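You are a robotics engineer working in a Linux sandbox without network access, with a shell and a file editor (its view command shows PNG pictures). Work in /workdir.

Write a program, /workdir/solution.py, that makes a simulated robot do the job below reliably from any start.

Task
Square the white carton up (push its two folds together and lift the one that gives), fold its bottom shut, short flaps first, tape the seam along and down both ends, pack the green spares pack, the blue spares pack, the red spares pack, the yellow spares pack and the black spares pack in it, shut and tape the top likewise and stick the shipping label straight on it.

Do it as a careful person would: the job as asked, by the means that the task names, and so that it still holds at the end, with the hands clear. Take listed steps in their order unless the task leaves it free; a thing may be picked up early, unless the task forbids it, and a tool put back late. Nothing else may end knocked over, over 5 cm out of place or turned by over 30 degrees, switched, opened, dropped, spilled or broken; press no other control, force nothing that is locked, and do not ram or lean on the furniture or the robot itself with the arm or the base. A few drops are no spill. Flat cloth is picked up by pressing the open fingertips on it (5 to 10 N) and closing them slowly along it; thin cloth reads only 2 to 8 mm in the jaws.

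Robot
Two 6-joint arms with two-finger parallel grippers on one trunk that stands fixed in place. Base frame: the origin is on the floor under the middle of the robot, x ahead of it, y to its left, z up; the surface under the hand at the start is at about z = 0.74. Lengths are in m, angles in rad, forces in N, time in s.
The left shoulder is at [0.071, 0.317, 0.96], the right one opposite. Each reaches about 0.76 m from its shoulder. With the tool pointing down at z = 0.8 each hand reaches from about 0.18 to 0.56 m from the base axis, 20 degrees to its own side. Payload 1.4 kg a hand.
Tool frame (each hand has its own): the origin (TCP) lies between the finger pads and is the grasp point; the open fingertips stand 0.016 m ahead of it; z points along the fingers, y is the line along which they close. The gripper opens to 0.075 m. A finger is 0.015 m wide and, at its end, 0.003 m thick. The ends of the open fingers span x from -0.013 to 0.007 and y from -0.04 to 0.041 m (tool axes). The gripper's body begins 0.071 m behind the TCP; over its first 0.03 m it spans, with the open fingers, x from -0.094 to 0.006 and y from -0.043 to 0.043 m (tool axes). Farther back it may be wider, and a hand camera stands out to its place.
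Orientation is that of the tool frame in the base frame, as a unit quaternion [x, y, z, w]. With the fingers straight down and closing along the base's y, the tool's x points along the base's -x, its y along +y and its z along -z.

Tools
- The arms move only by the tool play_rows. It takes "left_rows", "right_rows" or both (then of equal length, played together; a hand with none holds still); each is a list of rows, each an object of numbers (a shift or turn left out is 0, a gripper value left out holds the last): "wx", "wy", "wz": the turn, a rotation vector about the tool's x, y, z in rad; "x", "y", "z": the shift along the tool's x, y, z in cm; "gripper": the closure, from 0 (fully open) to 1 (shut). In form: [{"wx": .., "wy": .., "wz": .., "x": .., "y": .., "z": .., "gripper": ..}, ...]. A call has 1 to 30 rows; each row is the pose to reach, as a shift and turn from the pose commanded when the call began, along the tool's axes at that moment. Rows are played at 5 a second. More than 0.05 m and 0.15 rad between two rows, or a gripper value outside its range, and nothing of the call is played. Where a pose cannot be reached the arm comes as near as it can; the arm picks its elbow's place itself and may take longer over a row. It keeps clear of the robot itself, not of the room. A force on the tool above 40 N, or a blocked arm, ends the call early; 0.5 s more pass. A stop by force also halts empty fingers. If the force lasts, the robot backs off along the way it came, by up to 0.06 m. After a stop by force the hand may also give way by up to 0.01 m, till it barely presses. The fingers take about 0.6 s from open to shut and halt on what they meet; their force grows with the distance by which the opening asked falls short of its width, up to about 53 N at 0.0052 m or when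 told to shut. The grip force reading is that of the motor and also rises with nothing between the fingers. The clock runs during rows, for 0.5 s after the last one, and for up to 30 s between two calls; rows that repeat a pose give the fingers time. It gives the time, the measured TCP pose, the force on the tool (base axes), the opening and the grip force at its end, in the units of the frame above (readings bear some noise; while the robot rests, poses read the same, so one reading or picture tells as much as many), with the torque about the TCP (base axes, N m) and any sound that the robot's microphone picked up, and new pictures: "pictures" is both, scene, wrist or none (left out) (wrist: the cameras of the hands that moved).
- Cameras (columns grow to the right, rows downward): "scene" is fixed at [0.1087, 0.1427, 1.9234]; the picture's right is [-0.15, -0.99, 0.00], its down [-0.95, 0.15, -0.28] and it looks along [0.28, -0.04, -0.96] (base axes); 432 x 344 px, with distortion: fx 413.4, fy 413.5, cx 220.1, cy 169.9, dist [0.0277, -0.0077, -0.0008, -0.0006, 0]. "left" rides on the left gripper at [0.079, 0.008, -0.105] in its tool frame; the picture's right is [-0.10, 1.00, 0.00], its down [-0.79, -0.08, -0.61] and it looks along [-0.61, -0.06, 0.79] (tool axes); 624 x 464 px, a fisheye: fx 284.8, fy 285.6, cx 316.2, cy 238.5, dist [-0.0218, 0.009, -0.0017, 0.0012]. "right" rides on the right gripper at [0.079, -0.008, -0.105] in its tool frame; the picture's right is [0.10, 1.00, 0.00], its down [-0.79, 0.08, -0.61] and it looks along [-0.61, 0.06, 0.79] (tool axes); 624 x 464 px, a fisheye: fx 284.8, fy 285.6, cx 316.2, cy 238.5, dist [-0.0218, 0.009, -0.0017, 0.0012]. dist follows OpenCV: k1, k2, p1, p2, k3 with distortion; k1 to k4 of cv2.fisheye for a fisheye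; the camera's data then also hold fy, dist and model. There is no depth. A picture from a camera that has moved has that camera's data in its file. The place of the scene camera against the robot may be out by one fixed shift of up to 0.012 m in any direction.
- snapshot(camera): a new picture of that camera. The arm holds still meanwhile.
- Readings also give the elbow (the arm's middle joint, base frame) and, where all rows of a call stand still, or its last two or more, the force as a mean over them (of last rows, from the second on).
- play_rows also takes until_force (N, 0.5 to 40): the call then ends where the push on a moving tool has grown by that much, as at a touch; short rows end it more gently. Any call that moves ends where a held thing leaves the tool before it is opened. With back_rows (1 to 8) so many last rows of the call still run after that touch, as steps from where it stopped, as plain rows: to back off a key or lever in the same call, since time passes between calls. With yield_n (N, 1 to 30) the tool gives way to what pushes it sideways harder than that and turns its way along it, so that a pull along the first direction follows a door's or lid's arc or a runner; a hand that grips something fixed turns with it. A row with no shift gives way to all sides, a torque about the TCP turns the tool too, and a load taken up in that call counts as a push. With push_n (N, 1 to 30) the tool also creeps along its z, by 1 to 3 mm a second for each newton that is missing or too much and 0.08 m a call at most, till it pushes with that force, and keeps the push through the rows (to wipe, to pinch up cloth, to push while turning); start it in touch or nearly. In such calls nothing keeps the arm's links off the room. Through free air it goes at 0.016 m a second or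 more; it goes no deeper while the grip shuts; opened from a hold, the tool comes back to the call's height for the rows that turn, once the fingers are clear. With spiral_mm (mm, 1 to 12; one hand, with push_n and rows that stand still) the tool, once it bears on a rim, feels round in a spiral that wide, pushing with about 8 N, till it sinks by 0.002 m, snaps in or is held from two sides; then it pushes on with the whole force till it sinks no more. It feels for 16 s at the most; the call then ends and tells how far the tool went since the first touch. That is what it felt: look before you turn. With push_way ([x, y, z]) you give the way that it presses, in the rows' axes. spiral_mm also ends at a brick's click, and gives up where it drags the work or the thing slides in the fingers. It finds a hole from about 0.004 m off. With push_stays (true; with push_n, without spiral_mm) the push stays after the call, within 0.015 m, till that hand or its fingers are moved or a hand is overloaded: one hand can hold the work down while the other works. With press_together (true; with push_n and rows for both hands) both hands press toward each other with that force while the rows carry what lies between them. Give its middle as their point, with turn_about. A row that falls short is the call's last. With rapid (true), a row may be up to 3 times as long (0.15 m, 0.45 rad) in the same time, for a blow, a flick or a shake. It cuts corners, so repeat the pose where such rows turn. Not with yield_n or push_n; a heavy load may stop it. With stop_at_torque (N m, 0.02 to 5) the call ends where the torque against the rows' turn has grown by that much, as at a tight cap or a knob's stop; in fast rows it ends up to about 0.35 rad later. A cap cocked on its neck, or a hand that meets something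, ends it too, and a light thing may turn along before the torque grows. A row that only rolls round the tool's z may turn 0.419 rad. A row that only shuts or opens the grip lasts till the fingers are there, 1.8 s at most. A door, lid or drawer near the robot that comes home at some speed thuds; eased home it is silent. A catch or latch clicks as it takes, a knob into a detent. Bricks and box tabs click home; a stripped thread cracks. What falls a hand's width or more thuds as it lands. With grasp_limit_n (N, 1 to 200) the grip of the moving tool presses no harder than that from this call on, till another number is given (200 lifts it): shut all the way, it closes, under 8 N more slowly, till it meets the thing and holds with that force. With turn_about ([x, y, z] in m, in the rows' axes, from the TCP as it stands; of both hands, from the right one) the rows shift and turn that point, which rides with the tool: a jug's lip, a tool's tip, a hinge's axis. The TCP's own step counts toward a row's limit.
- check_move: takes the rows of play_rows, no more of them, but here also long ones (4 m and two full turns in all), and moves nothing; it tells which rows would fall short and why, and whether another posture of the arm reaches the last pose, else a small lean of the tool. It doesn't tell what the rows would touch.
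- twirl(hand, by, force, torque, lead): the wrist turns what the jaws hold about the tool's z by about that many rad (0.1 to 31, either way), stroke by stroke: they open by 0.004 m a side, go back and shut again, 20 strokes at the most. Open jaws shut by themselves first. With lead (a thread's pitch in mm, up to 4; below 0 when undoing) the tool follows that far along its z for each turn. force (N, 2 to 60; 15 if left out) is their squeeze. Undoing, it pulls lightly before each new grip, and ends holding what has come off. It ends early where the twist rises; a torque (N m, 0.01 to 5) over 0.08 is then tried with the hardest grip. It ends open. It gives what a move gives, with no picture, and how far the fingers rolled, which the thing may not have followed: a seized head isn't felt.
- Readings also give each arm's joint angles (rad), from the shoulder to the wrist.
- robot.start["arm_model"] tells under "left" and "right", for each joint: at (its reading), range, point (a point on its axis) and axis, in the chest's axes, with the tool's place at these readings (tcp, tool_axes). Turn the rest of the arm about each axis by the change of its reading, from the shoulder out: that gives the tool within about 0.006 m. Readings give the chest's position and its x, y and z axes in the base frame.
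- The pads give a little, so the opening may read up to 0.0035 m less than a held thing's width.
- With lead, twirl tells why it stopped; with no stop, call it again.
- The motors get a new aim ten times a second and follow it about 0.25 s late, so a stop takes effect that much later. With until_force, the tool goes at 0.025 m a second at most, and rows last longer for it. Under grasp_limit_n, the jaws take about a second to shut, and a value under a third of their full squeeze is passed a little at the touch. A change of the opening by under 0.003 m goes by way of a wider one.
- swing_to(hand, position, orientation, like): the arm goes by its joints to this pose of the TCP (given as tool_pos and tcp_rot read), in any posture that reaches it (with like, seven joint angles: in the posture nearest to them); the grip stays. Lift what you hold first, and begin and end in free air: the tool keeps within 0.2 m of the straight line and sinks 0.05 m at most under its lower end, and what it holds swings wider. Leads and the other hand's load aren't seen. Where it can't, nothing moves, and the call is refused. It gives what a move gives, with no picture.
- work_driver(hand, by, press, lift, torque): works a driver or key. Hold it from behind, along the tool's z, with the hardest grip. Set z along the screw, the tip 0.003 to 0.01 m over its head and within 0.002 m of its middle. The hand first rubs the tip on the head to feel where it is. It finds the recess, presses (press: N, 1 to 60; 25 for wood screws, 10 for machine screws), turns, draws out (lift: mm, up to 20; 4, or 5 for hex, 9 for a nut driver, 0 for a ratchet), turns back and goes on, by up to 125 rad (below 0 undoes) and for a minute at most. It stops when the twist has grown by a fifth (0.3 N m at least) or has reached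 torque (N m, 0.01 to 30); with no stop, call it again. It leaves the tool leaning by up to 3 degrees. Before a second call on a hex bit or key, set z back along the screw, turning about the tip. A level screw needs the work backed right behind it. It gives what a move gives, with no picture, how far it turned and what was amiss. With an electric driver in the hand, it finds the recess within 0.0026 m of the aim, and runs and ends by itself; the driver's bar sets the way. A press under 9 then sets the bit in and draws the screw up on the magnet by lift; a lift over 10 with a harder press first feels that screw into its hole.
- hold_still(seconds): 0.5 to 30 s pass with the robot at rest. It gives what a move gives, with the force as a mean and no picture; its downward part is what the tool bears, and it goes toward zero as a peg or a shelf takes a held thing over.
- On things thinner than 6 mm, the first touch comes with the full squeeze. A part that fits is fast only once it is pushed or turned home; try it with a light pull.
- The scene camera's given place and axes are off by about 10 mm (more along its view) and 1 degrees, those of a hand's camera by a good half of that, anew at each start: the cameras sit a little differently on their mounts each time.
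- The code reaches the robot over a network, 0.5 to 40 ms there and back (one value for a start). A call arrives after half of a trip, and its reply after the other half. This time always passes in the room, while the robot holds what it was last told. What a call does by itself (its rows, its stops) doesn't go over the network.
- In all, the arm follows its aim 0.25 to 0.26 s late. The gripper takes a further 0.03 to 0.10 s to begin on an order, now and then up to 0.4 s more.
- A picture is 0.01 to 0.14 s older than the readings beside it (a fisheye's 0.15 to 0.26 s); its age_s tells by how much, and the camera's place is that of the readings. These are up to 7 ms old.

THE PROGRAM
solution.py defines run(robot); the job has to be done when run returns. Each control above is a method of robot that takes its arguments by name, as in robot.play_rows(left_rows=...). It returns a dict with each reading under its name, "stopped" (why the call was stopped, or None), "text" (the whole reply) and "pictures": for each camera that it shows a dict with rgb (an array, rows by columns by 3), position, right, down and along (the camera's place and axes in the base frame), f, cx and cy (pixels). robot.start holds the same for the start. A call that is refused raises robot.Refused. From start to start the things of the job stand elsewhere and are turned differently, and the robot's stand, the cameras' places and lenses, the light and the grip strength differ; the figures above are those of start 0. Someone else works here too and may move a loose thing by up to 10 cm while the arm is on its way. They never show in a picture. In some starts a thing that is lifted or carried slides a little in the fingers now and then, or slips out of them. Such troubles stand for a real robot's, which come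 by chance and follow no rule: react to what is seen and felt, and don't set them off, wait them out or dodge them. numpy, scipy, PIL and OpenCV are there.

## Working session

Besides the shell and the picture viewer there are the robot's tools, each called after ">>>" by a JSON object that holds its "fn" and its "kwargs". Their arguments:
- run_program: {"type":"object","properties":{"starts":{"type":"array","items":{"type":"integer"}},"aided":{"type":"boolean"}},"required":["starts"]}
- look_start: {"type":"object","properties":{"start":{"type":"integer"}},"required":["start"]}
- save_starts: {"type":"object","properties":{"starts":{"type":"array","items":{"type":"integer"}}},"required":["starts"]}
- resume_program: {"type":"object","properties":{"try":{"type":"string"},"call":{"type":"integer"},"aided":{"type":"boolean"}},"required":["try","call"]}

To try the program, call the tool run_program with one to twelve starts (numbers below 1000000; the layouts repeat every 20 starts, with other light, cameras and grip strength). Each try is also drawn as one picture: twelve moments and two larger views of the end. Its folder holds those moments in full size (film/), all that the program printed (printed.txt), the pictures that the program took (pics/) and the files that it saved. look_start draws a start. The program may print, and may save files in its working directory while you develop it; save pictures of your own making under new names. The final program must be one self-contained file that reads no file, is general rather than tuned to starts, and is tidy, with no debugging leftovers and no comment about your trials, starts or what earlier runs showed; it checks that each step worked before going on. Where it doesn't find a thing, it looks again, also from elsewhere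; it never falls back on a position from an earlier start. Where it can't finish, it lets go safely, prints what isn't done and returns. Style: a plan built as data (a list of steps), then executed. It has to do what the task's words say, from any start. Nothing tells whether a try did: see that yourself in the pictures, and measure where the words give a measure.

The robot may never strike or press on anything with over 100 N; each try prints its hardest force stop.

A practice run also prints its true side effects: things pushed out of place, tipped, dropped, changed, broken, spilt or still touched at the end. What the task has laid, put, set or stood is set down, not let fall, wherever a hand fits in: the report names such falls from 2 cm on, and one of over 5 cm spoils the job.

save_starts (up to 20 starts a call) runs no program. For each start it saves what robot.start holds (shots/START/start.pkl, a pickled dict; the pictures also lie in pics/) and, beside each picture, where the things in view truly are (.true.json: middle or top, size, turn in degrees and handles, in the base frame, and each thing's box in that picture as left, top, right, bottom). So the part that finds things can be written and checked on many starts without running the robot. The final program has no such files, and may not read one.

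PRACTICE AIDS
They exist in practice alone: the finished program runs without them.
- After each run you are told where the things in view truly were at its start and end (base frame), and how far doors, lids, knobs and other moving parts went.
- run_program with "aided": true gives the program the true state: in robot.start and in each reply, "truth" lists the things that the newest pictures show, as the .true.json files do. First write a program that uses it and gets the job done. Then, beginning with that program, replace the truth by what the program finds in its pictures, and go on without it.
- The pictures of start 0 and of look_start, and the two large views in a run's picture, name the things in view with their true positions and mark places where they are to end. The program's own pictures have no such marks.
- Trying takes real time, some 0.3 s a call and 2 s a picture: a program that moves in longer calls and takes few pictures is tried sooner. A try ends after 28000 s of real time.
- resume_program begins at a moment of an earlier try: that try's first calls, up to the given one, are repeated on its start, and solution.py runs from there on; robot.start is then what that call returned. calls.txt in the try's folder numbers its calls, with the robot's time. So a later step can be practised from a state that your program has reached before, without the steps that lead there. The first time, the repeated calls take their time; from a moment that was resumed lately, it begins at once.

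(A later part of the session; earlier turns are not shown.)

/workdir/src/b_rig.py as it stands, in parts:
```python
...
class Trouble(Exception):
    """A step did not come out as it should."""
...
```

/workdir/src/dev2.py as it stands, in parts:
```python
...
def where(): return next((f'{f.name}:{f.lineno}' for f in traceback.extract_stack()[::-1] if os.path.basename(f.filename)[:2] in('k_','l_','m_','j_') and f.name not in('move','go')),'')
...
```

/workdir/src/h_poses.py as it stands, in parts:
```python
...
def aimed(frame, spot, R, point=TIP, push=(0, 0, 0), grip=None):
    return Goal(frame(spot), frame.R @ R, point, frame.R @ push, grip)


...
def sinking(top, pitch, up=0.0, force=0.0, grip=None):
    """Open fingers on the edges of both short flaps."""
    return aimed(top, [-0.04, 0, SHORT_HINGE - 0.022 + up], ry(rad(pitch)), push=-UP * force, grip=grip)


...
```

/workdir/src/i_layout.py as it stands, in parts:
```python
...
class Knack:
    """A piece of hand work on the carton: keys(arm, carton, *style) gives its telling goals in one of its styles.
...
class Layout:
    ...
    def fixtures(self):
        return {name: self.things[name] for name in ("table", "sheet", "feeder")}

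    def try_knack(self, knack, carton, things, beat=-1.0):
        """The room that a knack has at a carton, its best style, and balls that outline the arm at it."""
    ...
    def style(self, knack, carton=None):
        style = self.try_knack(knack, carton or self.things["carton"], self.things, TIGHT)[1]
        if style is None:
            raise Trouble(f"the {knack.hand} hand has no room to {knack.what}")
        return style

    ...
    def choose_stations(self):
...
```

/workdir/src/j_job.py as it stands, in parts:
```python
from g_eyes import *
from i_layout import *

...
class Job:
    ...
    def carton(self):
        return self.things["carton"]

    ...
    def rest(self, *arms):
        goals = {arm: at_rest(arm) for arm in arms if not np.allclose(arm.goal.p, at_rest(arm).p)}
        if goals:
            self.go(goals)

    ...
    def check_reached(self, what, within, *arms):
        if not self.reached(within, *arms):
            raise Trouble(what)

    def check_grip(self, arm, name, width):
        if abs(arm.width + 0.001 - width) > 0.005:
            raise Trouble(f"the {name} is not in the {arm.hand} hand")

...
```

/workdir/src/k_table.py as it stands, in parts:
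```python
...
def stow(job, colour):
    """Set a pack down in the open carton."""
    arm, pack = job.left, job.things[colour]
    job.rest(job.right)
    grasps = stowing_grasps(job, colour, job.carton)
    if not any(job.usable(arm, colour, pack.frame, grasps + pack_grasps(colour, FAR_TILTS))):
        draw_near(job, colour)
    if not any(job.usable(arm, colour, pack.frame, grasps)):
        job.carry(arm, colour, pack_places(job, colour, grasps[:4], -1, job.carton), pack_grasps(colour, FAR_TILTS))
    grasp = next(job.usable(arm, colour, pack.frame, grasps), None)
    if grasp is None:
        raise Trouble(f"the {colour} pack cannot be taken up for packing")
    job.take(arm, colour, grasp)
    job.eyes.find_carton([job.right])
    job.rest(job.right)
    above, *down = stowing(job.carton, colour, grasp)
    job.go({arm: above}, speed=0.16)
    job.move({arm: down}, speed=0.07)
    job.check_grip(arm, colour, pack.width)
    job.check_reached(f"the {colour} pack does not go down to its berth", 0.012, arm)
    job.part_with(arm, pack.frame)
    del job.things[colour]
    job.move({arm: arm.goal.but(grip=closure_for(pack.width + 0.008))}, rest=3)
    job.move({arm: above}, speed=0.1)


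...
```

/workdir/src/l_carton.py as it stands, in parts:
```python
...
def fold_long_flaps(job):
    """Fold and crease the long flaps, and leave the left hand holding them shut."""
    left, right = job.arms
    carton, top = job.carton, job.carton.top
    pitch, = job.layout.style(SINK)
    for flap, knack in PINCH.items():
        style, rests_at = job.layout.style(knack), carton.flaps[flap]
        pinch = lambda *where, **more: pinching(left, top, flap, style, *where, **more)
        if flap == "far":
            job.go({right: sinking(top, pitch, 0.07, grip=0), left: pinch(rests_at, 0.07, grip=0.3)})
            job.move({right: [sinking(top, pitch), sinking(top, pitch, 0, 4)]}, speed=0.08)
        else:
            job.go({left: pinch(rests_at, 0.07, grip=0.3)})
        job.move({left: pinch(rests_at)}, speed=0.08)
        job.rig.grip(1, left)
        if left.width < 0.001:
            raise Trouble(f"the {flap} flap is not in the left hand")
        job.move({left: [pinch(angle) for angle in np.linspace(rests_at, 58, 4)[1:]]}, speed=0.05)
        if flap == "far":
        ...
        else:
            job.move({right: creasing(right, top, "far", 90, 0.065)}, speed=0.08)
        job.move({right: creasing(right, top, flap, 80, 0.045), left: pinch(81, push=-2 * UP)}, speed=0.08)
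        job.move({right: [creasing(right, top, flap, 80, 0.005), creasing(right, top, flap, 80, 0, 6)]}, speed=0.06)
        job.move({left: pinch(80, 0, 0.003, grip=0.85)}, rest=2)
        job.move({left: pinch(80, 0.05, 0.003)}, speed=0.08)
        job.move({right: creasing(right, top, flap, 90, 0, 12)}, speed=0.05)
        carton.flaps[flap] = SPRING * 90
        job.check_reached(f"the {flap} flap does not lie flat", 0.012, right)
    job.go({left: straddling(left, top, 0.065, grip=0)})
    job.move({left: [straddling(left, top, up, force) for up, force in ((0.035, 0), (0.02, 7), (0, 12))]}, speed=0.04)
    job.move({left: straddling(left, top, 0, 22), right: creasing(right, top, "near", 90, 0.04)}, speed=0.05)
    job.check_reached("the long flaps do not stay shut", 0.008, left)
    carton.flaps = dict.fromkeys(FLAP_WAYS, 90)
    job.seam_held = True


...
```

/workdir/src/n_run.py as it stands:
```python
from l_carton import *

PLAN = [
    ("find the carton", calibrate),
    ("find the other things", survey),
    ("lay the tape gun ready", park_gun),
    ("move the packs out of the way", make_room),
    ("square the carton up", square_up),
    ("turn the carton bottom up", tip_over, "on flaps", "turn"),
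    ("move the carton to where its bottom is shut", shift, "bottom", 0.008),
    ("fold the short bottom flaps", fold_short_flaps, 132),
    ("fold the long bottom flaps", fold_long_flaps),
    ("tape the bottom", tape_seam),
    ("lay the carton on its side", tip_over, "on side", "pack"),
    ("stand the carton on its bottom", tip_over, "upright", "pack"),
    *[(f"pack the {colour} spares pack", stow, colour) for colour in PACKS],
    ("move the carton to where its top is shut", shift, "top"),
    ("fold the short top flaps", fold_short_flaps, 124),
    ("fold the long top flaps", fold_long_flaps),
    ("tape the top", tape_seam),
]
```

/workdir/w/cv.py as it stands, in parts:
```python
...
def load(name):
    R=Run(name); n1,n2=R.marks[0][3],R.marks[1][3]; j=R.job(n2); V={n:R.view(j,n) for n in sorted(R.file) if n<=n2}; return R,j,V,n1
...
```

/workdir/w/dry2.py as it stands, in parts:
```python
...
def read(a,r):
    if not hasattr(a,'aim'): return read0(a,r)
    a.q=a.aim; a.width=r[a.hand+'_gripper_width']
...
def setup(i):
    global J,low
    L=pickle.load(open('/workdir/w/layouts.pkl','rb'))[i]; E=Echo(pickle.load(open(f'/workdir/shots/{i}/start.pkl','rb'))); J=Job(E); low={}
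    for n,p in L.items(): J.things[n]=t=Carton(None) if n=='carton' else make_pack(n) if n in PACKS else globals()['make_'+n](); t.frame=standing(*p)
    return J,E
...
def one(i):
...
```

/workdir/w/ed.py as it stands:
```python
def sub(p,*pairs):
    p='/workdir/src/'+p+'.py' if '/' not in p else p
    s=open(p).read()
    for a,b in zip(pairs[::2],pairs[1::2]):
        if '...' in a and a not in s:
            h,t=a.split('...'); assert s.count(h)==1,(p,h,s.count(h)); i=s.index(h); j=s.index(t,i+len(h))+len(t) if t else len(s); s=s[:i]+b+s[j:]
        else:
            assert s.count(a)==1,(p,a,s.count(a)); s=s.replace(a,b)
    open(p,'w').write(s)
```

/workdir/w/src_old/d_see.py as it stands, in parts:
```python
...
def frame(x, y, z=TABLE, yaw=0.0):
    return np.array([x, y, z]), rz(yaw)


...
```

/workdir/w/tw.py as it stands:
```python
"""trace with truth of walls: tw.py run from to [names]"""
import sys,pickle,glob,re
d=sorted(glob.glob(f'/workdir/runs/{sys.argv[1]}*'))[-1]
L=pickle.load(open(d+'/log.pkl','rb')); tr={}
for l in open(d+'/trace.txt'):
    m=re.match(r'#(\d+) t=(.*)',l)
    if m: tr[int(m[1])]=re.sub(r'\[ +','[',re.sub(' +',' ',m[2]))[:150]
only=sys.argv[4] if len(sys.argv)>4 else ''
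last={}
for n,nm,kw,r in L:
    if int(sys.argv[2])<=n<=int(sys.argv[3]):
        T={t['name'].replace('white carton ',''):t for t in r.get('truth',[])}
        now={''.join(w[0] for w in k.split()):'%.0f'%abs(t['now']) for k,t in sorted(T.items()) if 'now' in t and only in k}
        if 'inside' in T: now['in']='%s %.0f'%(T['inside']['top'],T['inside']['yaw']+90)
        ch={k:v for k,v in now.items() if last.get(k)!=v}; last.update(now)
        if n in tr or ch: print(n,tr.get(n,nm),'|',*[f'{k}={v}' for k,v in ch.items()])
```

```bash
cd /workdir/w; sed -i 's/shift, "bottom", 0.008/shift, "bottom"/' ../src/n_run.py; cat > rooms.py <<'EOF'
"""rooms of each knack at the chosen stations: rooms.py layouts"""
from dry2 import *
def f(i):
    J,E=setup(i); J.rest(*J.arms); J.layout.choose_stations(); o=f'{i}:'
    for n,c in J.layout.stations.items():
        o+=f' {n}({c.frame.p[0]:.2f},{c.frame.p[1]:.2f},{np.degrees(c.frame.yaw):.0f})'
        for k in STATIONS[n][1]:
            r=J.layout.try_knack(k,c,J.layout.fixtures())[0]
            if r<.018: o+=f' {k.hand[0]}:{k.what.replace("the ","")[:10]}={r*1000:.0f}'
    return o
from multiprocessing import Pool
for r in Pool(2).imap(f,[int(a) for a in sys.argv[1:]] or sorted(pickle.load(open('/workdir/w/layouts.pkl','rb')))): print(r)
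EOF
python rooms.py; cat mklay.py
```

```text
0: square(0.42,0.00,0) r:bend carto=17 turn(0.42,0.00,0) bottom(0.47,-0.02,10) l:pinch near=17 l:pinch far =11 r:hold short=12 l:hold carto=15 pack(0.42,0.08,0) l:stow green=12 l:stow red p=14 l:stow yello=8 l:stow black=17 top(0.49,-0.10,0) l:pinch near=17 l:pinch far =14 l:hold carto=15
1: square(0.42,0.00,0) r:bend carto=17 turn(0.42,0.00,0) bottom(0.43,-0.08,0) l:pinch near=12 l:pinch far =15 l:hold carto=8 pack(0.42,0.08,0) l:stow green=12 l:stow red p=14 l:stow yello=8 l:stow black=17 top(0.47,-0.08,0) l:pinch near=9 l:pinch far =14 l:hold carto=18
2: square(0.42,0.08,0) r:bend carto=17 r:clamp cart=8 turn(0.44,0.00,0) bottom(0.47,-0.02,10) l:pinch near=17 l:pinch far =11 r:hold short=12 l:hold carto=15 pack(0.44,0.08,0) l:clamp cart=17 r:clamp cart=13 l:stow green=12 l:stow red p=14 l:stow yello=10 l:stow black=17 top(0.49,-0.10,0) l:pinch near=17 l:pinch far =14 l:hold carto=15
3: square(0.44,0.04,0) r:bend carto=17 turn(0.42,0.00,0) bottom(0.47,-0.02,10) l:pinch near=17 l:pinch far =11 r:hold short=12 l:hold carto=15 pack(0.42,0.08,0) l:stow green=12 l:stow red p=14 l:stow yello=8 l:stow black=17 top(0.49,-0.08,0) l:pinch near=9 l:pinch far =15
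5: square(0.42,0.00,0) r:bend carto=17 turn(0.42,0.00,0) bottom(0.47,-0.02,10) l:pinch near=17 l:pinch far =11 r:hold short=12 l:hold carto=15 pack(0.42,0.08,0) l:stow green=12 l:stow red p=14 l:stow yello=8 l:stow black=17 top(0.49,-0.06,4) l:pinch near=13 l:pinch far =8
6: square(0.42,0.00,0) r:bend carto=17 turn(0.42,0.00,0) bottom(0.43,-0.08,0) l:pinch near=12 l:pinch far =15 l:hold carto=8 pack(0.42,0.08,0) l:stow green=12 l:stow red p=14 l:stow yello=8 l:stow black=17 top(0.49,-0.04,4) r:run tape g=11 l:pinch near=5
7: square(0.42,0.00,0) r:bend carto=17 turn(0.42,0.00,0) bottom(0.47,-0.02,10) l:pinch near=17 l:pinch far =11 r:hold short=12 l:hold carto=15 pack(0.42,0.08,0) l:stow green=12 l:stow red p=14 l:stow yello=8 l:stow black=17 top(0.49,-0.10,0) r:run tape g=17 l:pinch near=17 l:pinch far =14 l:hold carto=15
8: square(0.42,0.00,0) r:bend carto=17 turn(0.42,0.00,0) bottom(0.47,-0.02,10) l:pinch near=17 l:pinch far =11 r:hold short=12 l:hold carto=15 pack(0.42,0.08,0) l:stow green=12 l:stow red p=14 l:stow yello=8 l:stow black=17 top(0.49,-0.10,0) l:pinch near=17 l:pinch far =14 l:hold carto=15
9: square(0.44,0.04,0) r:bend carto=17 turn(0.40,0.04,0) bottom(0.47,-0.02,10) r:clamp cart=4 l:pinch near=17 l:pinch far =11 r:hold short=12 l:hold carto=15 pack(0.40,0.08,0) r:clamp cart=6 l:stow green=12 l:stow red p=14 l:stow yello=7 l:stow black=17 top(0.45,-0.08,0) r:run tape g=4 l:pinch near=7 l:pinch far =10 l:hold carto=18
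"""collects surveyed layouts into w/layouts.pkl"""
import sys; sys.path[:0]=['/workdir/src','/workdir/w']
from off import *
import n_run
f='/workdir/w/layouts.pkl'; L=pickle.load(open(f,'rb')) if os.path.exists(f) else {}
pl=lambda t:(*t.frame.p[:2].round(4),round(t.frame.yaw,4))
for st in(20,21,22,23,25,26,27,28,29):
    if st-20 in L: continue
    g,P,E,V,T=load(st); C=Carton(true_flat(T)); E.calibrate(V[:14],[C],WIDE); d={'carton':pl(C)}
    for v in V: v.p,v.R=v.arm.camera(v.q)
    for n,(h,lo,hi) in n_run.SOUGHT.items():
        t=make_pack(n) if n in PACKS else globals()['make_'+n](); assert E.spot(t,V,lo,hi) or n=='feeder',(st,n)
        if n=='feeder': t.frame=standing(*T['shipping label']['centre'][:2],rad(T['shipping label']['yaw']+90))
        d[n]=pl(t)
    L[st-20]=d
for p in sorted(glob.glob('/workdir/runs/*/job.pkl')):
    i=int(p.split('start')[1].split('/')[0])%20
    if i not in L:
        for k,what,b,*_ in pickle.load(open(p,'rb')):
            if what=='find the other things': L[i]={n:pl(t) for n,t in pickle.loads(b).things.items()}
pickle.dump(L,open(f,'wb')); print(sorted(L))
```

>>> {"fn": "resume_program", "kwargs": {"try": "074_start33", "call": 161, "aided": true}}

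```text
start 33: the program ran to its end; ended at 371 s after 48 calls; force stops 0; side effects: ship carton back bottom is still touched; ship carton front bottom is still touched; picture: runs/075_start33/film.png
truly, at the start (base frame, m): white carton middle [0.348, 0.044, 0.742], turned -70.0 degrees; spares pack middle [0.398, 0.254, 0.76], turned 84.0 degrees; white carton inside top [0.306, 0.029, 0.828], turned -70.0 degrees; spares pack middle [0.274, 0.279, 0.756], turned -115.0 degrees; spares pack middle [0.511, 0.389, 0.753], turned 78.0 degrees; spares pack middle [0.374, 0.421, 0.755], turned 114.0 degrees; spares pack middle [0.534, 0.289, 0.752], turned 71.0 degrees; shipping label middle [0.424, -0.53, 0.815], turned -91.0 degrees; white carton front bottom flap middle [0.259, 0.012, 0.742], turned to 0.0 degrees (shut 90.0, open 0.0); white carton left bottom flap middle [0.251, 0.047, 0.749], turned to 0.0 degrees (shut 90.0, open 0.0); white carton back bottom flap middle [0.317, -0.148, 0.752], turned to 0.0 degrees (shut 90.0, open 0.0); white carton left wall middle [0.336, 0.077, 0.749], turned to 2.0 degrees (shut 90.0, open 0.0); white carton back wall middle [0.405, -0.116, 0.752], turned to 178.0 degrees (shut 90.0, open 0.0); white carton front top flap middle [0.436, 0.076, 0.742], turned to 0.0 degrees (shut 90.0, open 0.0); white carton left top flap middle [0.42, 0.108, 0.749], turned to 0.0 degrees (shut 90.0, open 0.0); white carton back top flap middle [0.494, -0.084, 0.752], turned to 0.0 degrees (shut 90.0, open 0.0)
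truly, at the end (base frame, m): white carton middle [0.347, -0.054, 0.876], turned -89.0 degrees; spares pack middle [0.302, 0.397, 0.76], turned 121.0 degrees; white carton inside top [0.434, -0.052, 0.921], turned -89.0 degrees; spares pack middle [0.274, 0.279, 0.756], turned -115.0 degrees; spares pack middle [0.528, 0.396, 0.753], turned 91.0 degrees; spares pack middle [0.374, 0.421, 0.755], turned 114.0 degrees; spares pack middle [0.534, 0.289, 0.752], turned 71.0 degrees; shipping label middle [0.424, -0.53, 0.815], turned -91.0 degrees; white carton left bottom flap middle [0.432, 0.024, 0.923], turned to 90.0 degrees (shut 90.0, open 0.0); white carton right bottom flap middle [0.437, -0.134, 0.923], turned to 90.0 degrees (shut 90.0, open 0.0); white carton left wall middle [0.432, 0.067, 0.876], turned to 88.2 degrees (shut 90.0, open 0.0); white carton front bottom flap middle [0.39, -0.053, 0.927], turned to 90.3 degrees (shut 90.0, open 0.0); white carton back bottom flap middle [0.478, -0.057, 0.927], turned to 90.3 degrees (shut 90.0, open 0.0); white carton right wall middle [0.436, -0.177, 0.876], turned to 88.2 degrees (shut 90.0, open 0.0); white carton back wall middle [0.521, -0.056, 0.876], turned to 91.8 degrees (shut 90.0, open 0.0); white carton left top flap middle [0.432, 0.067, 0.786], turned to -0.0 degrees (shut 90.0, open 0.0)
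truly, parts that move: white carton front bottom flap turns from 90 (shut) to 0 (open) degrees: 0 at the start, -1 to 90.3 on the way, 90.3 at the end; white carton left bottom flap turns from 90 (shut) to 0 (open) degrees: 0 at the start, -0.4 to 133.2 on the way, 90 at the end; white carton back bottom flap turns from 90 (shut) to 0 (open) degrees: 0 at the start, 0 to 90.3 on the way, 90.3 at the end; white carton left wall turns from 90 (shut) to 0 (open) degrees: 2 at the start, 2 to 93.5 on the way, 88.2 at the end; white carton back wall turns from 90 (shut) to 0 (open) degrees: 178 at the start, 86.5 to 178 on the way, 91.8 at the end; white carton front top flap turns from 90 (shut) to 0 (open) degrees: 0 at the start, -2.1 to 0.5 on the way, -2.1 at the end; white carton left top flap turns from 90 (shut) to 0 (open) degrees: 0 at the start, 0 to 0 on the way, -0 at the end; white carton back top flap turns from 90 (shut) to 0 (open) degrees: 0 at the start, 0 to 0 on the way, 0 at the end
6#174 7#184 
 ['fold_long_flaps:187', 'check_reached:38'] Trouble('the long flaps do not stay shut')
t 370.7 real 80
```

```bash
cd /workdir; python w/tw.py 075 161 220 "bottom"
```

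```text
162 273 shift:127 L e[0 0 -2] F[1 -1 2] w48.6 m0.59 R e[-1 0 -1] F[-1 -1 1] w48.6 m0.61  | bbf=0 fbf=0 lbf=0 rbf=0 in=[0.418, 0.0, 0.921] 1
166 276 shift:129 L e[-1 0 -4] F[3 -2 1] w48.6 m0.81 R e[-2 -1 -1] F[2 1 -1] w48.6 m0.83  |
167 277 shift:130 L e[0 0 -3] F[-2 2 1] w2.7 m0.81 R e[-2 -2 -1] F[4 1 0] w2.7 m0.83  | rbf=1 in=[0.418, -0.002, 0.922] 1
168 279 shift:134 L e[-2 2 -1] F[-1 1 1] w2.7 m0.74 R e[-2 0 -1] F[2 0 0] w2.7 m0.88  | in=[0.427, -0.058, 0.923] 1
169 280 shift:135 L e[1 -1 -1] F[-3 3 -1] w29.6 m0.74 R e[-1 0 -1] F[3 1 1] w29.6 m0.88  | in=[0.426, -0.057, 0.921] 1
170 281 shift:136 L e[4 -2 1] F[-3 3 -2] w29.6 m0.51 R e[6 2 2] F[-2 -2 -1] w29.6 m0.66  |
171 286 locate:97 L e[0 -1 -2] F[-1 1 2] w29.6 m0.27 R e[0 1 -1] F[0 0 2] w29.6 m0.49  |
176 295 fold_short_flaps:145 L e[-1 0 0] F[2 0 -1] w0.0 m0.82 R e[0 1 0] F[0 0 -2] w0.0 m0.25  |
177 300 fold_short_flaps:146 L e[-1 -3 0] F[4 -4 3] w0.0 m0.84 R e[-1 3 0] F[0 2 4] w0.0 m0.76  | lbf=132 rbf=130 in=[0.429, -0.056, 0.921] 1
178 hold_still | lbf=133 rbf=132
179 315 fold_short_flaps:149 L e[0 0 0] F[4 -2 0] w0.0 m0.91 R e[1 0 0] F[0 1 -2] w0.0 m0.53  | lbf=80 rbf=79
181 322 fold_short_flaps:151 L e[-2 -1 -2] F[-1 0 2] w0.0 m0.28 R e[-2 2 -1] F[0 1 2] w0.0 m0.49  |
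185 327 fold_long_flaps:163 R e[1 3 0] F[-5 -3 -3] w74.9 m0.12 L e[0 -1 1] F[-4 0 -1] w52.8 m0.32  |
186 329 fold_long_flaps:164 R e[-5 -6 -3] F[0 -1 3] w74.9 m0.41  | lbf=101 rbf=109
187 331 fold_long_flaps:167 L e[-1 0 2] F[-3 0 0] w52.8 m0.11  |
188 332 fold_long_flaps:168 L e[1 -1 2] F[1 0 2] w2.7 m0.11  |
189 334 fold_long_flaps:171 L e[7 1 9] F[1 2 7] w3.0 m0.26  | bbf=52 lbf=96 rbf=118 in=[0.441, -0.052, 0.928] 5
190 336 fold_long_flaps:173 R e[4 -1 -2] F[-5 -3 -2] w74.9 m0.12  | bbf=55 lbf=86 rbf=89 in=[0.445, -0.054, 0.93] 4
191 339 fold_long_flaps:174 R e[-3 -2 -2] F[5 2 1] w0.0 m0.44 L e[2 0 1] F[4 -1 2] w2.7 m0.26  | bbf=58 lbf=87 rbf=88 in=[0.438, -0.055, 0.921] 3
192 340 fold_long_flaps:177 R e[-1 0 -1] F[4 2 2] w0.0 m0.47 L e[1 1 1] F[0 3 9] w2.7 m0.24  | bbf=80 lbf=89 rbf=89 in=[0.437, -0.054, 0.921] 3
193 342 fold_long_flaps:178 R e[-3 -3 2] F[-3 -2 17] w0.0 m0.66  | bbf=79 in=[0.436, -0.055, 0.921] 3
194 343 fold_long_flaps:179 L e[3 1 2] F[3 1 1] w11.0 m0.28  | bbf=80 in=[0.44, -0.055, 0.921] 3
195 345 fold_long_flaps:180 L e[0 0 -3] F[3 -2 -3] w11.4 m0.26  | bbf=84 in=[0.438, -0.054, 0.921] 4
196 346 fold_long_flaps:181 R e[-3 -2 -2] F[0 0 16] w0.0 m0.70  | bbf=90 lbf=90 rbf=90 in=[0.438, -0.055, 0.921] 3
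197 349 fold_long_flaps:166 L e[-1 -1 -2] F[0 0 1] w52.1 m0.07  |
198 351 fold_long_flaps:167 L e[-1 0 1] F[-3 0 0] w52.1 m0.32  |
199 352 fold_long_flaps:168 L e[6 0 1] F[1 -1 0] w2.7 m0.32  | fbf=1 in=[0.437, -0.055, 0.921] 3
200 354 fold_long_flaps:171 L e[4 0 6] F[1 1 4] w2.7 m0.24  | fbf=49 in=[0.435, -0.059, 0.921] -1
201 356 fold_long_flaps:176 R e[2 -1 0] F[-5 -2 -3] w0.0 m0.44  | bbf=53 fbf=53 lbf=89 rbf=89 in=[0.43, -0.059, 0.922] -1
202 357 fold_long_flaps:177 R e[-2 0 0] F[3 0 1] w0.0 m0.54 L e[2 0 1] F[-1 0 4] w2.7 m0.23  | fbf=79 in=[0.429, -0.059, 0.921] -1
203 359 fold_long_flaps:178 R e[-5 -4 -3] F[-2 -1 12] w0.0 m0.71  | fbf=82
204 360 fold_long_flaps:179 L e[2 0 -1] F[3 -2 -2] w11.8 m0.23  | in=[0.43, -0.058, 0.921] 0
205 361 fold_long_flaps:180 L e[1 0 -2] F[2 0 -2] w11.8 m0.10  | fbf=84 lbf=90 in=[0.429, -0.052, 0.921] 1
206 362 fold_long_flaps:181 R e[-3 1 -2] F[-2 -1 18] w0.0 m0.75  | fbf=90 rbf=90 in=[0.432, -0.053, 0.921] 1
207 367 fold_long_flaps:184 L e[-2 -5 1] F[-4 2 -3] w74.5 m0.40  | in=[0.433, -0.053, 0.921] 1
208 369 fold_long_flaps:185 L e[-3 2 -2] F[1 0 18] w74.5 m0.39  | bbf=90 in=[0.434, -0.052, 0.921] 1
209 371 fold_long_flaps:186 L e[-5 5 -7] F[0 0 26] w74.5 m0.39 R e[1 0 1] F[0 1 -2] w0.0 m0.59  |
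```

```bash
cd /workdir/w; cat > /tmp/e.py <<'EOF'
import sys; sys.path.insert(0,'/workdir/w')
from ed import sub
sub('h_poses','def sinking(...grip=grip)','''def sinking(top, up=0.0, force=0.0, grip=None):
    """Open fingers on the edges of both short flaps, between the near flap and the sweep of the far one."""
    return aimed(top, [-0.04, 0, SHORT_HINGE - 0.018 + up], ry(rad(161)), push=-UP * force, grip=grip)''')
sub('i_layout','SINK = Knack(...("near",))','SINK = Knack("right", "hold the short flaps", lambda arm, carton: [sinking(carton.top, up) for up in (0, 0.07)], width=JAWS)')
sub('j_job','''    def check_grip(''','''    def check_down(self, what, within, arm):
        if (arm.where(arm.goal.point) - arm.goal.spot)[2] > within:
            raise Trouble(what)

    def check_grip(''')
s=open('/workdir/src/l_carton.py').read().replace('    pitch, = job.layout.style(SINK)\n','').replace('sinking(top, pitch, ','sinking(top, ').replace('sinking(top, pitch)','sinking(top)')
s=s.replace('job.check_reached(f"the {flap} flap does not lie flat", 0.012','job.check_down(f"the {flap} flap does not lie flat", 0.01').replace('job.check_reached("the long flaps do not stay shut", 0.008','job.check_down("the long flaps do not stay shut", 0.005')
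open('/workdir/src/l_carton.py','w').write(s)
sub('k_table','job.check_reached(f"the {colour} pack does not go down','job.check_down(f"the {colour} pack does not go down')
EOF
python /tmp/e.py; python dry2.py 0 | cut -c1-600
```

```text
0:s(0.42,0.00,0) t(0.42,0.00,0) b(0.47,-0.02,10) p(0.42,0.08,0) t(0.49,-0.10,0) 4s DONE sim 763 calls 294 cpu 12
   
```

>>> {"fn": "resume_program", "kwargs": {"try": "075_start33", "call": 184, "aided": true}}

```text
start 33: the program ran to its end; ended at 514 s after 91 calls; force stops 1, the hardest at 71 N; side effects: none; picture: runs/076_start33/film.png
truly, at the start (base frame, m): white carton middle [0.348, 0.044, 0.742], turned -70.0 degrees; spares pack middle [0.398, 0.254, 0.76], turned 84.0 degrees; white carton inside top [0.306, 0.029, 0.828], turned -70.0 degrees; spares pack middle [0.274, 0.279, 0.756], turned -115.0 degrees; spares pack middle [0.511, 0.389, 0.753], turned 78.0 degrees; spares pack middle [0.374, 0.421, 0.755], turned 114.0 degrees; spares pack middle [0.534, 0.289, 0.752], turned 71.0 degrees; shipping label middle [0.424, -0.53, 0.815], turned -91.0 degrees; white carton front bottom flap middle [0.259, 0.012, 0.742], turned to 0.0 degrees (shut 90.0, open 0.0); white carton left bottom flap middle [0.251, 0.047, 0.749], turned to 0.0 degrees (shut 90.0, open 0.0); white carton back bottom flap middle [0.317, -0.148, 0.752], turned to 0.0 degrees (shut 90.0, open 0.0); white carton left wall middle [0.336, 0.077, 0.749], turned to 2.0 degrees (shut 90.0, open 0.0); white carton back wall middle [0.405, -0.116, 0.752], turned to 178.0 degrees (shut 90.0, open 0.0); white carton front top flap middle [0.436, 0.076, 0.742], turned to 0.0 degrees (shut 90.0, open 0.0); white carton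 left top flap middle [0.42, 0.108, 0.749], turned to 0.0 degrees (shut 90.0, open 0.0); white carton back top flap middle [0.494, -0.084, 0.752], turned to 0.0 degrees (shut 90.0, open 0.0)
truly, at the end (base frame, m): white carton middle [0.541, 0.049, 0.792], turned -97.0 degrees; spares pack middle [0.302, 0.396, 0.76], turned 121.0 degrees; white carton inside top [0.455, 0.059, 0.748], turned -97.0 degrees; spares pack middle [0.274, 0.279, 0.756], turned -115.0 degrees; spares pack middle [0.528, 0.396, 0.753], turned 91.0 degrees; spares pack middle [0.374, 0.421, 0.755], turned 114.0 degrees; spares pack middle [0.514, 0.308, 0.752], turned 75.0 degrees; shipping label middle [0.424, -0.53, 0.815], turned -91.0 degrees; white carton left wall middle [0.468, 0.177, 0.792], turned to 87.8 degrees (shut 90.0, open 0.0); white carton left top flap middle [0.468, 0.177, 0.882], turned to 0.0 degrees (shut 90.0, open 0.0); white carton left bottom flap middle [0.465, 0.134, 0.746], turned to 89.9 degrees (shut 90.0, open 0.0); red tape gun middle [0.261, -0.474, 0.769], turned -101.0 degrees; white carton back wall middle [0.368, 0.063, 0.792], turned to 92.2 degrees (shut 90.0, open 0.0); white carton back top flap middle [0.369, 0.062, 0.886], turned to 1.0 degrees (shut 90.0, open 0.0); white carton back bottom flap middle [0.411, 0.058, 0.742], turned to 90.1 degrees (shut 90.0, open 0.0); white carton right top flap middle [0.441, -0.064, 0.882], turned to 1.3 degrees (shut 90.0, open 0.0)
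truly, parts that move: white carton front bottom flap turns from 90 (shut) to 0 (open) degrees: 0 at the start, 0 to 90.3 on the way, 90.2 at the end; white carton left bottom flap turns from 90 (shut) to 0 (open) degrees: 0 at the start, -0.4 to 133.2 on the way, 89.9 at the end; white carton back bottom flap turns from 90 (shut) to 0 (open) degrees: 0 at the start, 0 to 90.3 on the way, 90.1 at the end; white carton left wall turns from 90 (shut) to 0 (open) degrees: 2 at the start, 2 to 90.6 on the way, 87.8 at the end; white carton back wall turns from 90 (shut) to 0 (open) degrees: 178 at the start, 89.4 to 178 on the way, 92.2 at the end; white carton front top flap turns from 90 (shut) to 0 (open) degrees: 0 at the start, -2.1 to 0.7 on the way, -0.8 at the end; white carton left top flap turns from 90 (shut) to 0 (open) degrees: 0 at the start, 0 to 0 on the way, 0 at the end; white carton back top flap turns from 90 (shut) to 0 (open) degrees: 0 at the start, 0 to 1.4 on the way, 1 at the end
8#210 9#246 10#257 11#268 
 ['stow:136', 'take:59', 'move:23', 'move:145', 'play:17', 'play:176', 'check_stop:121'] Trouble('the move was stopped: stopped in row 5 (left hand): the force on the tool passed its limit at 71 N (the readings are from after the stop); the commanded pose is now the measured one')
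t 514.2 real 173
```

```bash
cd /workdir; python w/tw.py 076 210 280 "bottom" | cut -c1-170; tail -5 runs/076_start33/trace.txt | cut -c1-200; grep "==" runs/076_start33/trace.txt
```

```text
210 373 fold_long_flaps:185 L e[-6 3 -6] F[-3 1 25] w74.5 m0.39 R e[1 2 0] F[0 -1 -2] w0.0 m0.59  | bbf=90 fbf=90 lbf=90 rbf=90 in=[0.432, -0.049, 0.921] 1
212 380 tape_seam:194 R e[-2 2 -2] F[1 0 0] w0.0 m0.49  |
216 388 take:57 R e[-2 2 -1] F[2 -2 0] w46.7 m0.22  |
219 391 take:59 R e[-3 1 0] F[0 -1 2] w46.7 m0.25  |
220 392 take:60 R e[-1 1 0] F[-3 2 0] w21.7 m0.25  |
221 393 take:66 R e[1 -1 1] F[1 0 -6] w21.7 m0.25  |
222 398 tape_seam:198 R e[0 2 0] F[-2 0 -1] w21.7 m0.35  |
223 400 tape_seam:199 R e[-2 0 -1] F[-3 -3 -4] w21.7 m0.33  |
225 409 tape_seam:200 R e[3 -2 1] F[0 -2 5] w21.7 m0.55 rip, rip  |
226 412 tape_seam:201 L e[0 1 -2] F[4 -2 2] w74.5 m0.33  | in=[0.431, -0.049, 0.921] 1
227 415 tape_seam:205 L e[-4 -1 -2] F[3 0 1] w0.0 m0.89  |
228 play_rows | in=[0.428, -0.049, 0.921] 1
229 423 tape_seam:206 R e[1 -2 5] F[-2 -7 1] w21.7 m0.39  |
231 431 tape_seam:207 L e[0 1 1] F[0 1 0] w0.0 m0.69  |
232 433 tape_seam:208 L e[-2 3 1] F[-1 2 14] w0.0 m0.80  | in=[0.431, -0.049, 0.921] 1
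233 439 tape_seam:209 R e[-13 -54 66] F[-3 -8 7] w22.8 m0.36 rip, rip  | in=[0.432, -0.049, 0.921] 1
234 441 tape_seam:210 L e[16 -17 31] F[0 0 -1] w0.0 m0.69  |
235 446 tape_seam:212 L e[15 -18 -28] F[-1 0 0] w0.0 m0.65  | in=[0.431, -0.049, 0.921] 1
236 449 tape_seam:213 R e[1 1 5] F[-4 -9 -6] w21.7 m0.25 rip  | in=[0.431, 0.033, 0.951] 1
237 play_rows | in=[0.429, -0.069, 0.921] 1
238 458 put:78 R e[-7 3 0] F[-1 0 -3] w21.7 m0.25  |
239 459 put:79 R e[-5 -4 3] F[0 1 1] w21.7 m0.25  |
240 460 put:81 R e[-2 1 0] F[1 0 1] w46.7 m0.25  |
241 461 put:82 R e[3 -1 0] F[0 -1 -2] w46.7 m0.25  |
243 468 tape_seam:215 L e[4 -8 -6] F[0 1 1] w0.0 m0.27 R e[-1 1 1] F[-2 3 0] w46.7 m0.48  |
247 472 clamp:82 L e[26 -33 13] F[0 1 2] w60.4 m0.26 R e[-2 1 -2] F[-2 0 2] w59.7 m0.24  | in=[0.429, -0.07, 0.921] 1
251 475 clamp:84 L e[52 -14 25] F[1 25 1] w60.0 m0.24 R e[10 -11 -2] F[-2 -25 3] w60.0 m0.32  | in=[0.451, -0.084, 0.922] -2
252 479 tip_over:114 L e[34 -27 -3] F[-1 22 1] w60.4 m0.16 R e[-7 -16 -21] F[-6 -24 -1] w59.7 m0.20  | in=[0.475, 0.061, 0.843] -3
253 481 unclamp:89 L e[34 -38 2] F[-5 -2 2] w60.4 m0.06 R e[1 -1 0] F[-5 1 1] w59.7 m0.36  | in=[0.48, 0.063, 0.829] -2
254 483 locate:97 L e[13 -6 -28] F[1 2 0] w60.4 m0.29 R e[1 1 -1] F[2 -1 0] w59.7 m0.40  |
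258 488 clamp:82 L e[36 -40 6] F[-1 0 2] w60.4 m0.35 R e[-2 0 -2] F[1 -1 2] w59.7 m0.09  | in=[0.481, 0.057, 0.829] -3
262 490 clamp:84 L e[63 -20 6] F[5 23 0] w60.0 m0.44 R e[9 -8 0] F[-7 -25 6] w59.7 m0.06  | in=[0.507, 0.042, 0.829] -11
263 495 tip_over:114 L e[45 -34 12] F[0 21 9] w60.4 m0.24 R e[-7 -18 -25] F[-7 -21 -1] w59.7 m0.20  | in=[0.453, 0.065, 0.769] -8
264 497 unclamp:89 L e[50 -52 33] F[0 -5 17] w60.0 m0.13 R e[1 0 -1] F[-4 1 2] w59.7 m0.36  | in=[0.455, 0.059, 0.748] -7
265 499 locate:97 L e[14 -8 -22] F[2 3 -2] w60.4 m0.56 R e[0 0 0] F[3 -1 0] w59.7 m0.27  |
270 505 rest:31 R e[0 2 0] F[0 0 -2] w59.7 m0.17  |
272 511 take:57 L e[39 -38 -33] F[2 1 0] w74.9 m0.65  |
275 514 take:59 L e[0 0 0] F[2 2 5] w74.9 m0.73 stopped in row 5 (left hand): the force on the tool passed its limit at 71 N (the readings are from after  |
#270 t=505 rest:31 R e[0 2 0] F[ 0  0 -2] w59.7 m0.17  
#272 t=511 take:57 L e[ 39 -38 -33] F[2 1 0] w74.9 m0.65  
   search 0.73 green
   fit [30.] 1
#275 t=514 take:59 L e[0 0 0] F[2 2 5] w74.9 m0.73  stopped in row 5 (left hand): the force on the tool passed its limit at 71 N (the readings are from after the stop); the commanded pose is now the m
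== 8 fold the long bottom flaps  box(-1 -10 -0.2) lab(-7 -0 -0.1)blu(+5 +2 -0.1)yel(+6 +6 -1.1)bla(+5 -1 +3.0) gun(-4 -4 -1.0)gre(+3 +3 -1.0)red(+2 +4 -1.0) bbf=90 bw=92 fbf=90 lbf=90 ltf=-0 lw=88 rbf=90 rtf=-0 rw=88
== 9 tape the bottom  box(+2 -5 -0.0) lab(-7 -0 -0.1)blu(+5 +2 -0.1)yel(+6 +6 -1.1)bla(+5 -1 +3.0)gre(+3 +3 -1.0)red(+2 +4 -1.0) gun(-0 +3 +0.3) bbf=90 bw=92 fbf=90 lbf=90 ltf=0 lw=88 rbf=90 rtf=-0 rw=88
== 10 lay the carton on its side  lab(-7 -0 -0.1)blu(+5 +2 -0.1)yel(+6 +6 -1.1)bla(+5 -1 +3.0)gre(+3 +3 -1.0)red(+2 +4 -1.0) gun(-0 +3 +0.3) fbf=90 ftf=-1 lbf=90 ltf=0 lw=88 rbf=90 rtf=-0 rw=88
== 11 stand the carton on its bottom  box(+5 -3 -1.5) lab(-7 -0 -0.1)blu(+5 +2 -0.1)yel(+6 +6 -1.1)bla(+25 -20 -1.0)gre(+3 +3 -1.0)red(+2 +4 -1.0) gun(-0 +3 +0.3) btf=1 bw=92 ftf=-1 lbf=90 ltf=0 lw=88 rbf=90 rtf=1 rw=88
```

View /workdir/runs/076_start33/film.png

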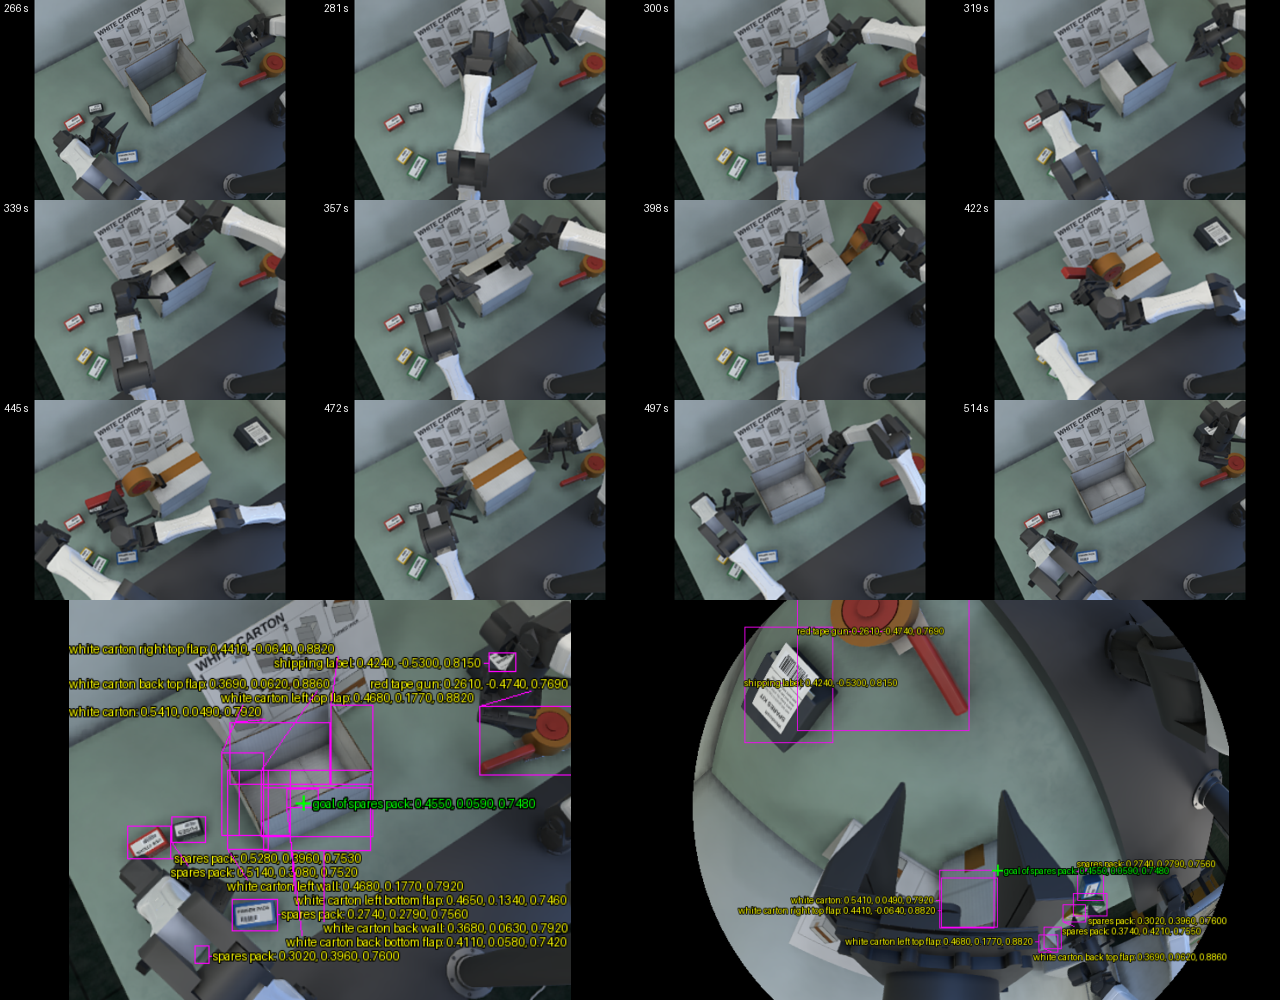

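```bash
cd /workdir; python - <<'EOF'
import pickle
L=pickle.load(open('/workdir/runs/076_start33/log.pkl','rb'))
known=set(L[0][3])
for e in L:
    new={k:v for k,v in e[3].items() if k not in known and 'joints allow' not in k}
    if new and e[1]=='play_rows' and not all('mean' in k for k in new): print(e[0],str(new)[:400])
for e in L:
    if e[0] in(232,233): print({k:v for k,v in e[3].items() if k[:4] in('left','righ') and 'allow' not in k and 'elbow' not in k})
EOF
```

```text
224 {'heard': 'rip, rip, rip'}
225 {'heard': 'rip, rip'}
228 {'heard': 'rip, rip, rip'}
232 {'left hand out of reach, approached as far as the arm can': 'row 5 (row 5: the arm would meet the other arm; short by 0.02 m and 0.07 rad)'}
233 {'heard': 'rip, rip'}
236 {'heard': 'rip'}
237 {'heard': 'snap'}
254 {'left hand out of reach, approached as far as the arm can': 'row 8 (row 8: joint 6 at its end (1 is at the shoulder); short by 0.008 m and 0.035 rad)'}
275 {'stops so far': '1, the hardest at 71 N', 'stopped in row 5 (left hand)': 'the force on the tool passed its limit at 71 N (the readings are from after the stop); the commanded pose is now the measured one'}
{'left_tool_pos': [0.3736, -0.0582, 0.9463], 'left_tcp_rot': [0.389, 0.884, -0.089, 0.245], 'left_contact_force': [-1.1, 1.6, 13.8], 'left_torque': [0.04, 0.09, -0.09], 'left_gripper_width': 0.0, 'left_finger_force': 38.5, 'left_joint angles': [0.867, 0.478, 0.0, 1.405, 0.731, 1.623, 0.024], 'left hand out of reach, approached as far as the arm can': 'row 5 (row 5: the arm would meet the other arm; short by 0.02 m and 0.07 rad)', 'right_tool_pos': [0.4368, 0.1775, 1.0862], 'right_tcp_rot': [-0.329, 0.622, -0.306, 0.641], 'right_contact_force': [-1.2, -3.1, 1.6], 'right_torque': [-0.43, -0.1, 0.11], 'right_gripper_width': 0.0217, 'right_finger_force':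 50.0, 'right_joint angles': [1.178, 0.871, 0.0, 1.023, -0.346, 2.709, -0.953]}
{'left_tool_pos': [0.3745, -0.0589, 0.9462], 'left_tcp_rot': [0.387, 0.884, -0.088, 0.248], 'left_contact_force': [-4.1, 4.2, 10.0], 'left_torque': [0.03, 0.07, -0.04], 'left_gripper_width': 0.0, 'left_finger_force': 38.6, 'left_joint angles': [0.869, 0.482, 0.0, 1.401, 0.73, 1.628, 0.026], 'right_tool_pos': [0.4348, 0.201, 1.0216], 'right_tcp_rot': [-0.418, 0.579, -0.414, 0.564], 'right_contact_force': [-2.6, -7.6, 7.4], 'right_torque': [-1.97, 0.0, -0.04], 'right_gripper_width': 0.0228, 'right_finger_force': 50.3, 'right_joint angles': [1.204, 1.129, 0.0, 0.803, -0.305, 2.782, -1.206]}
```

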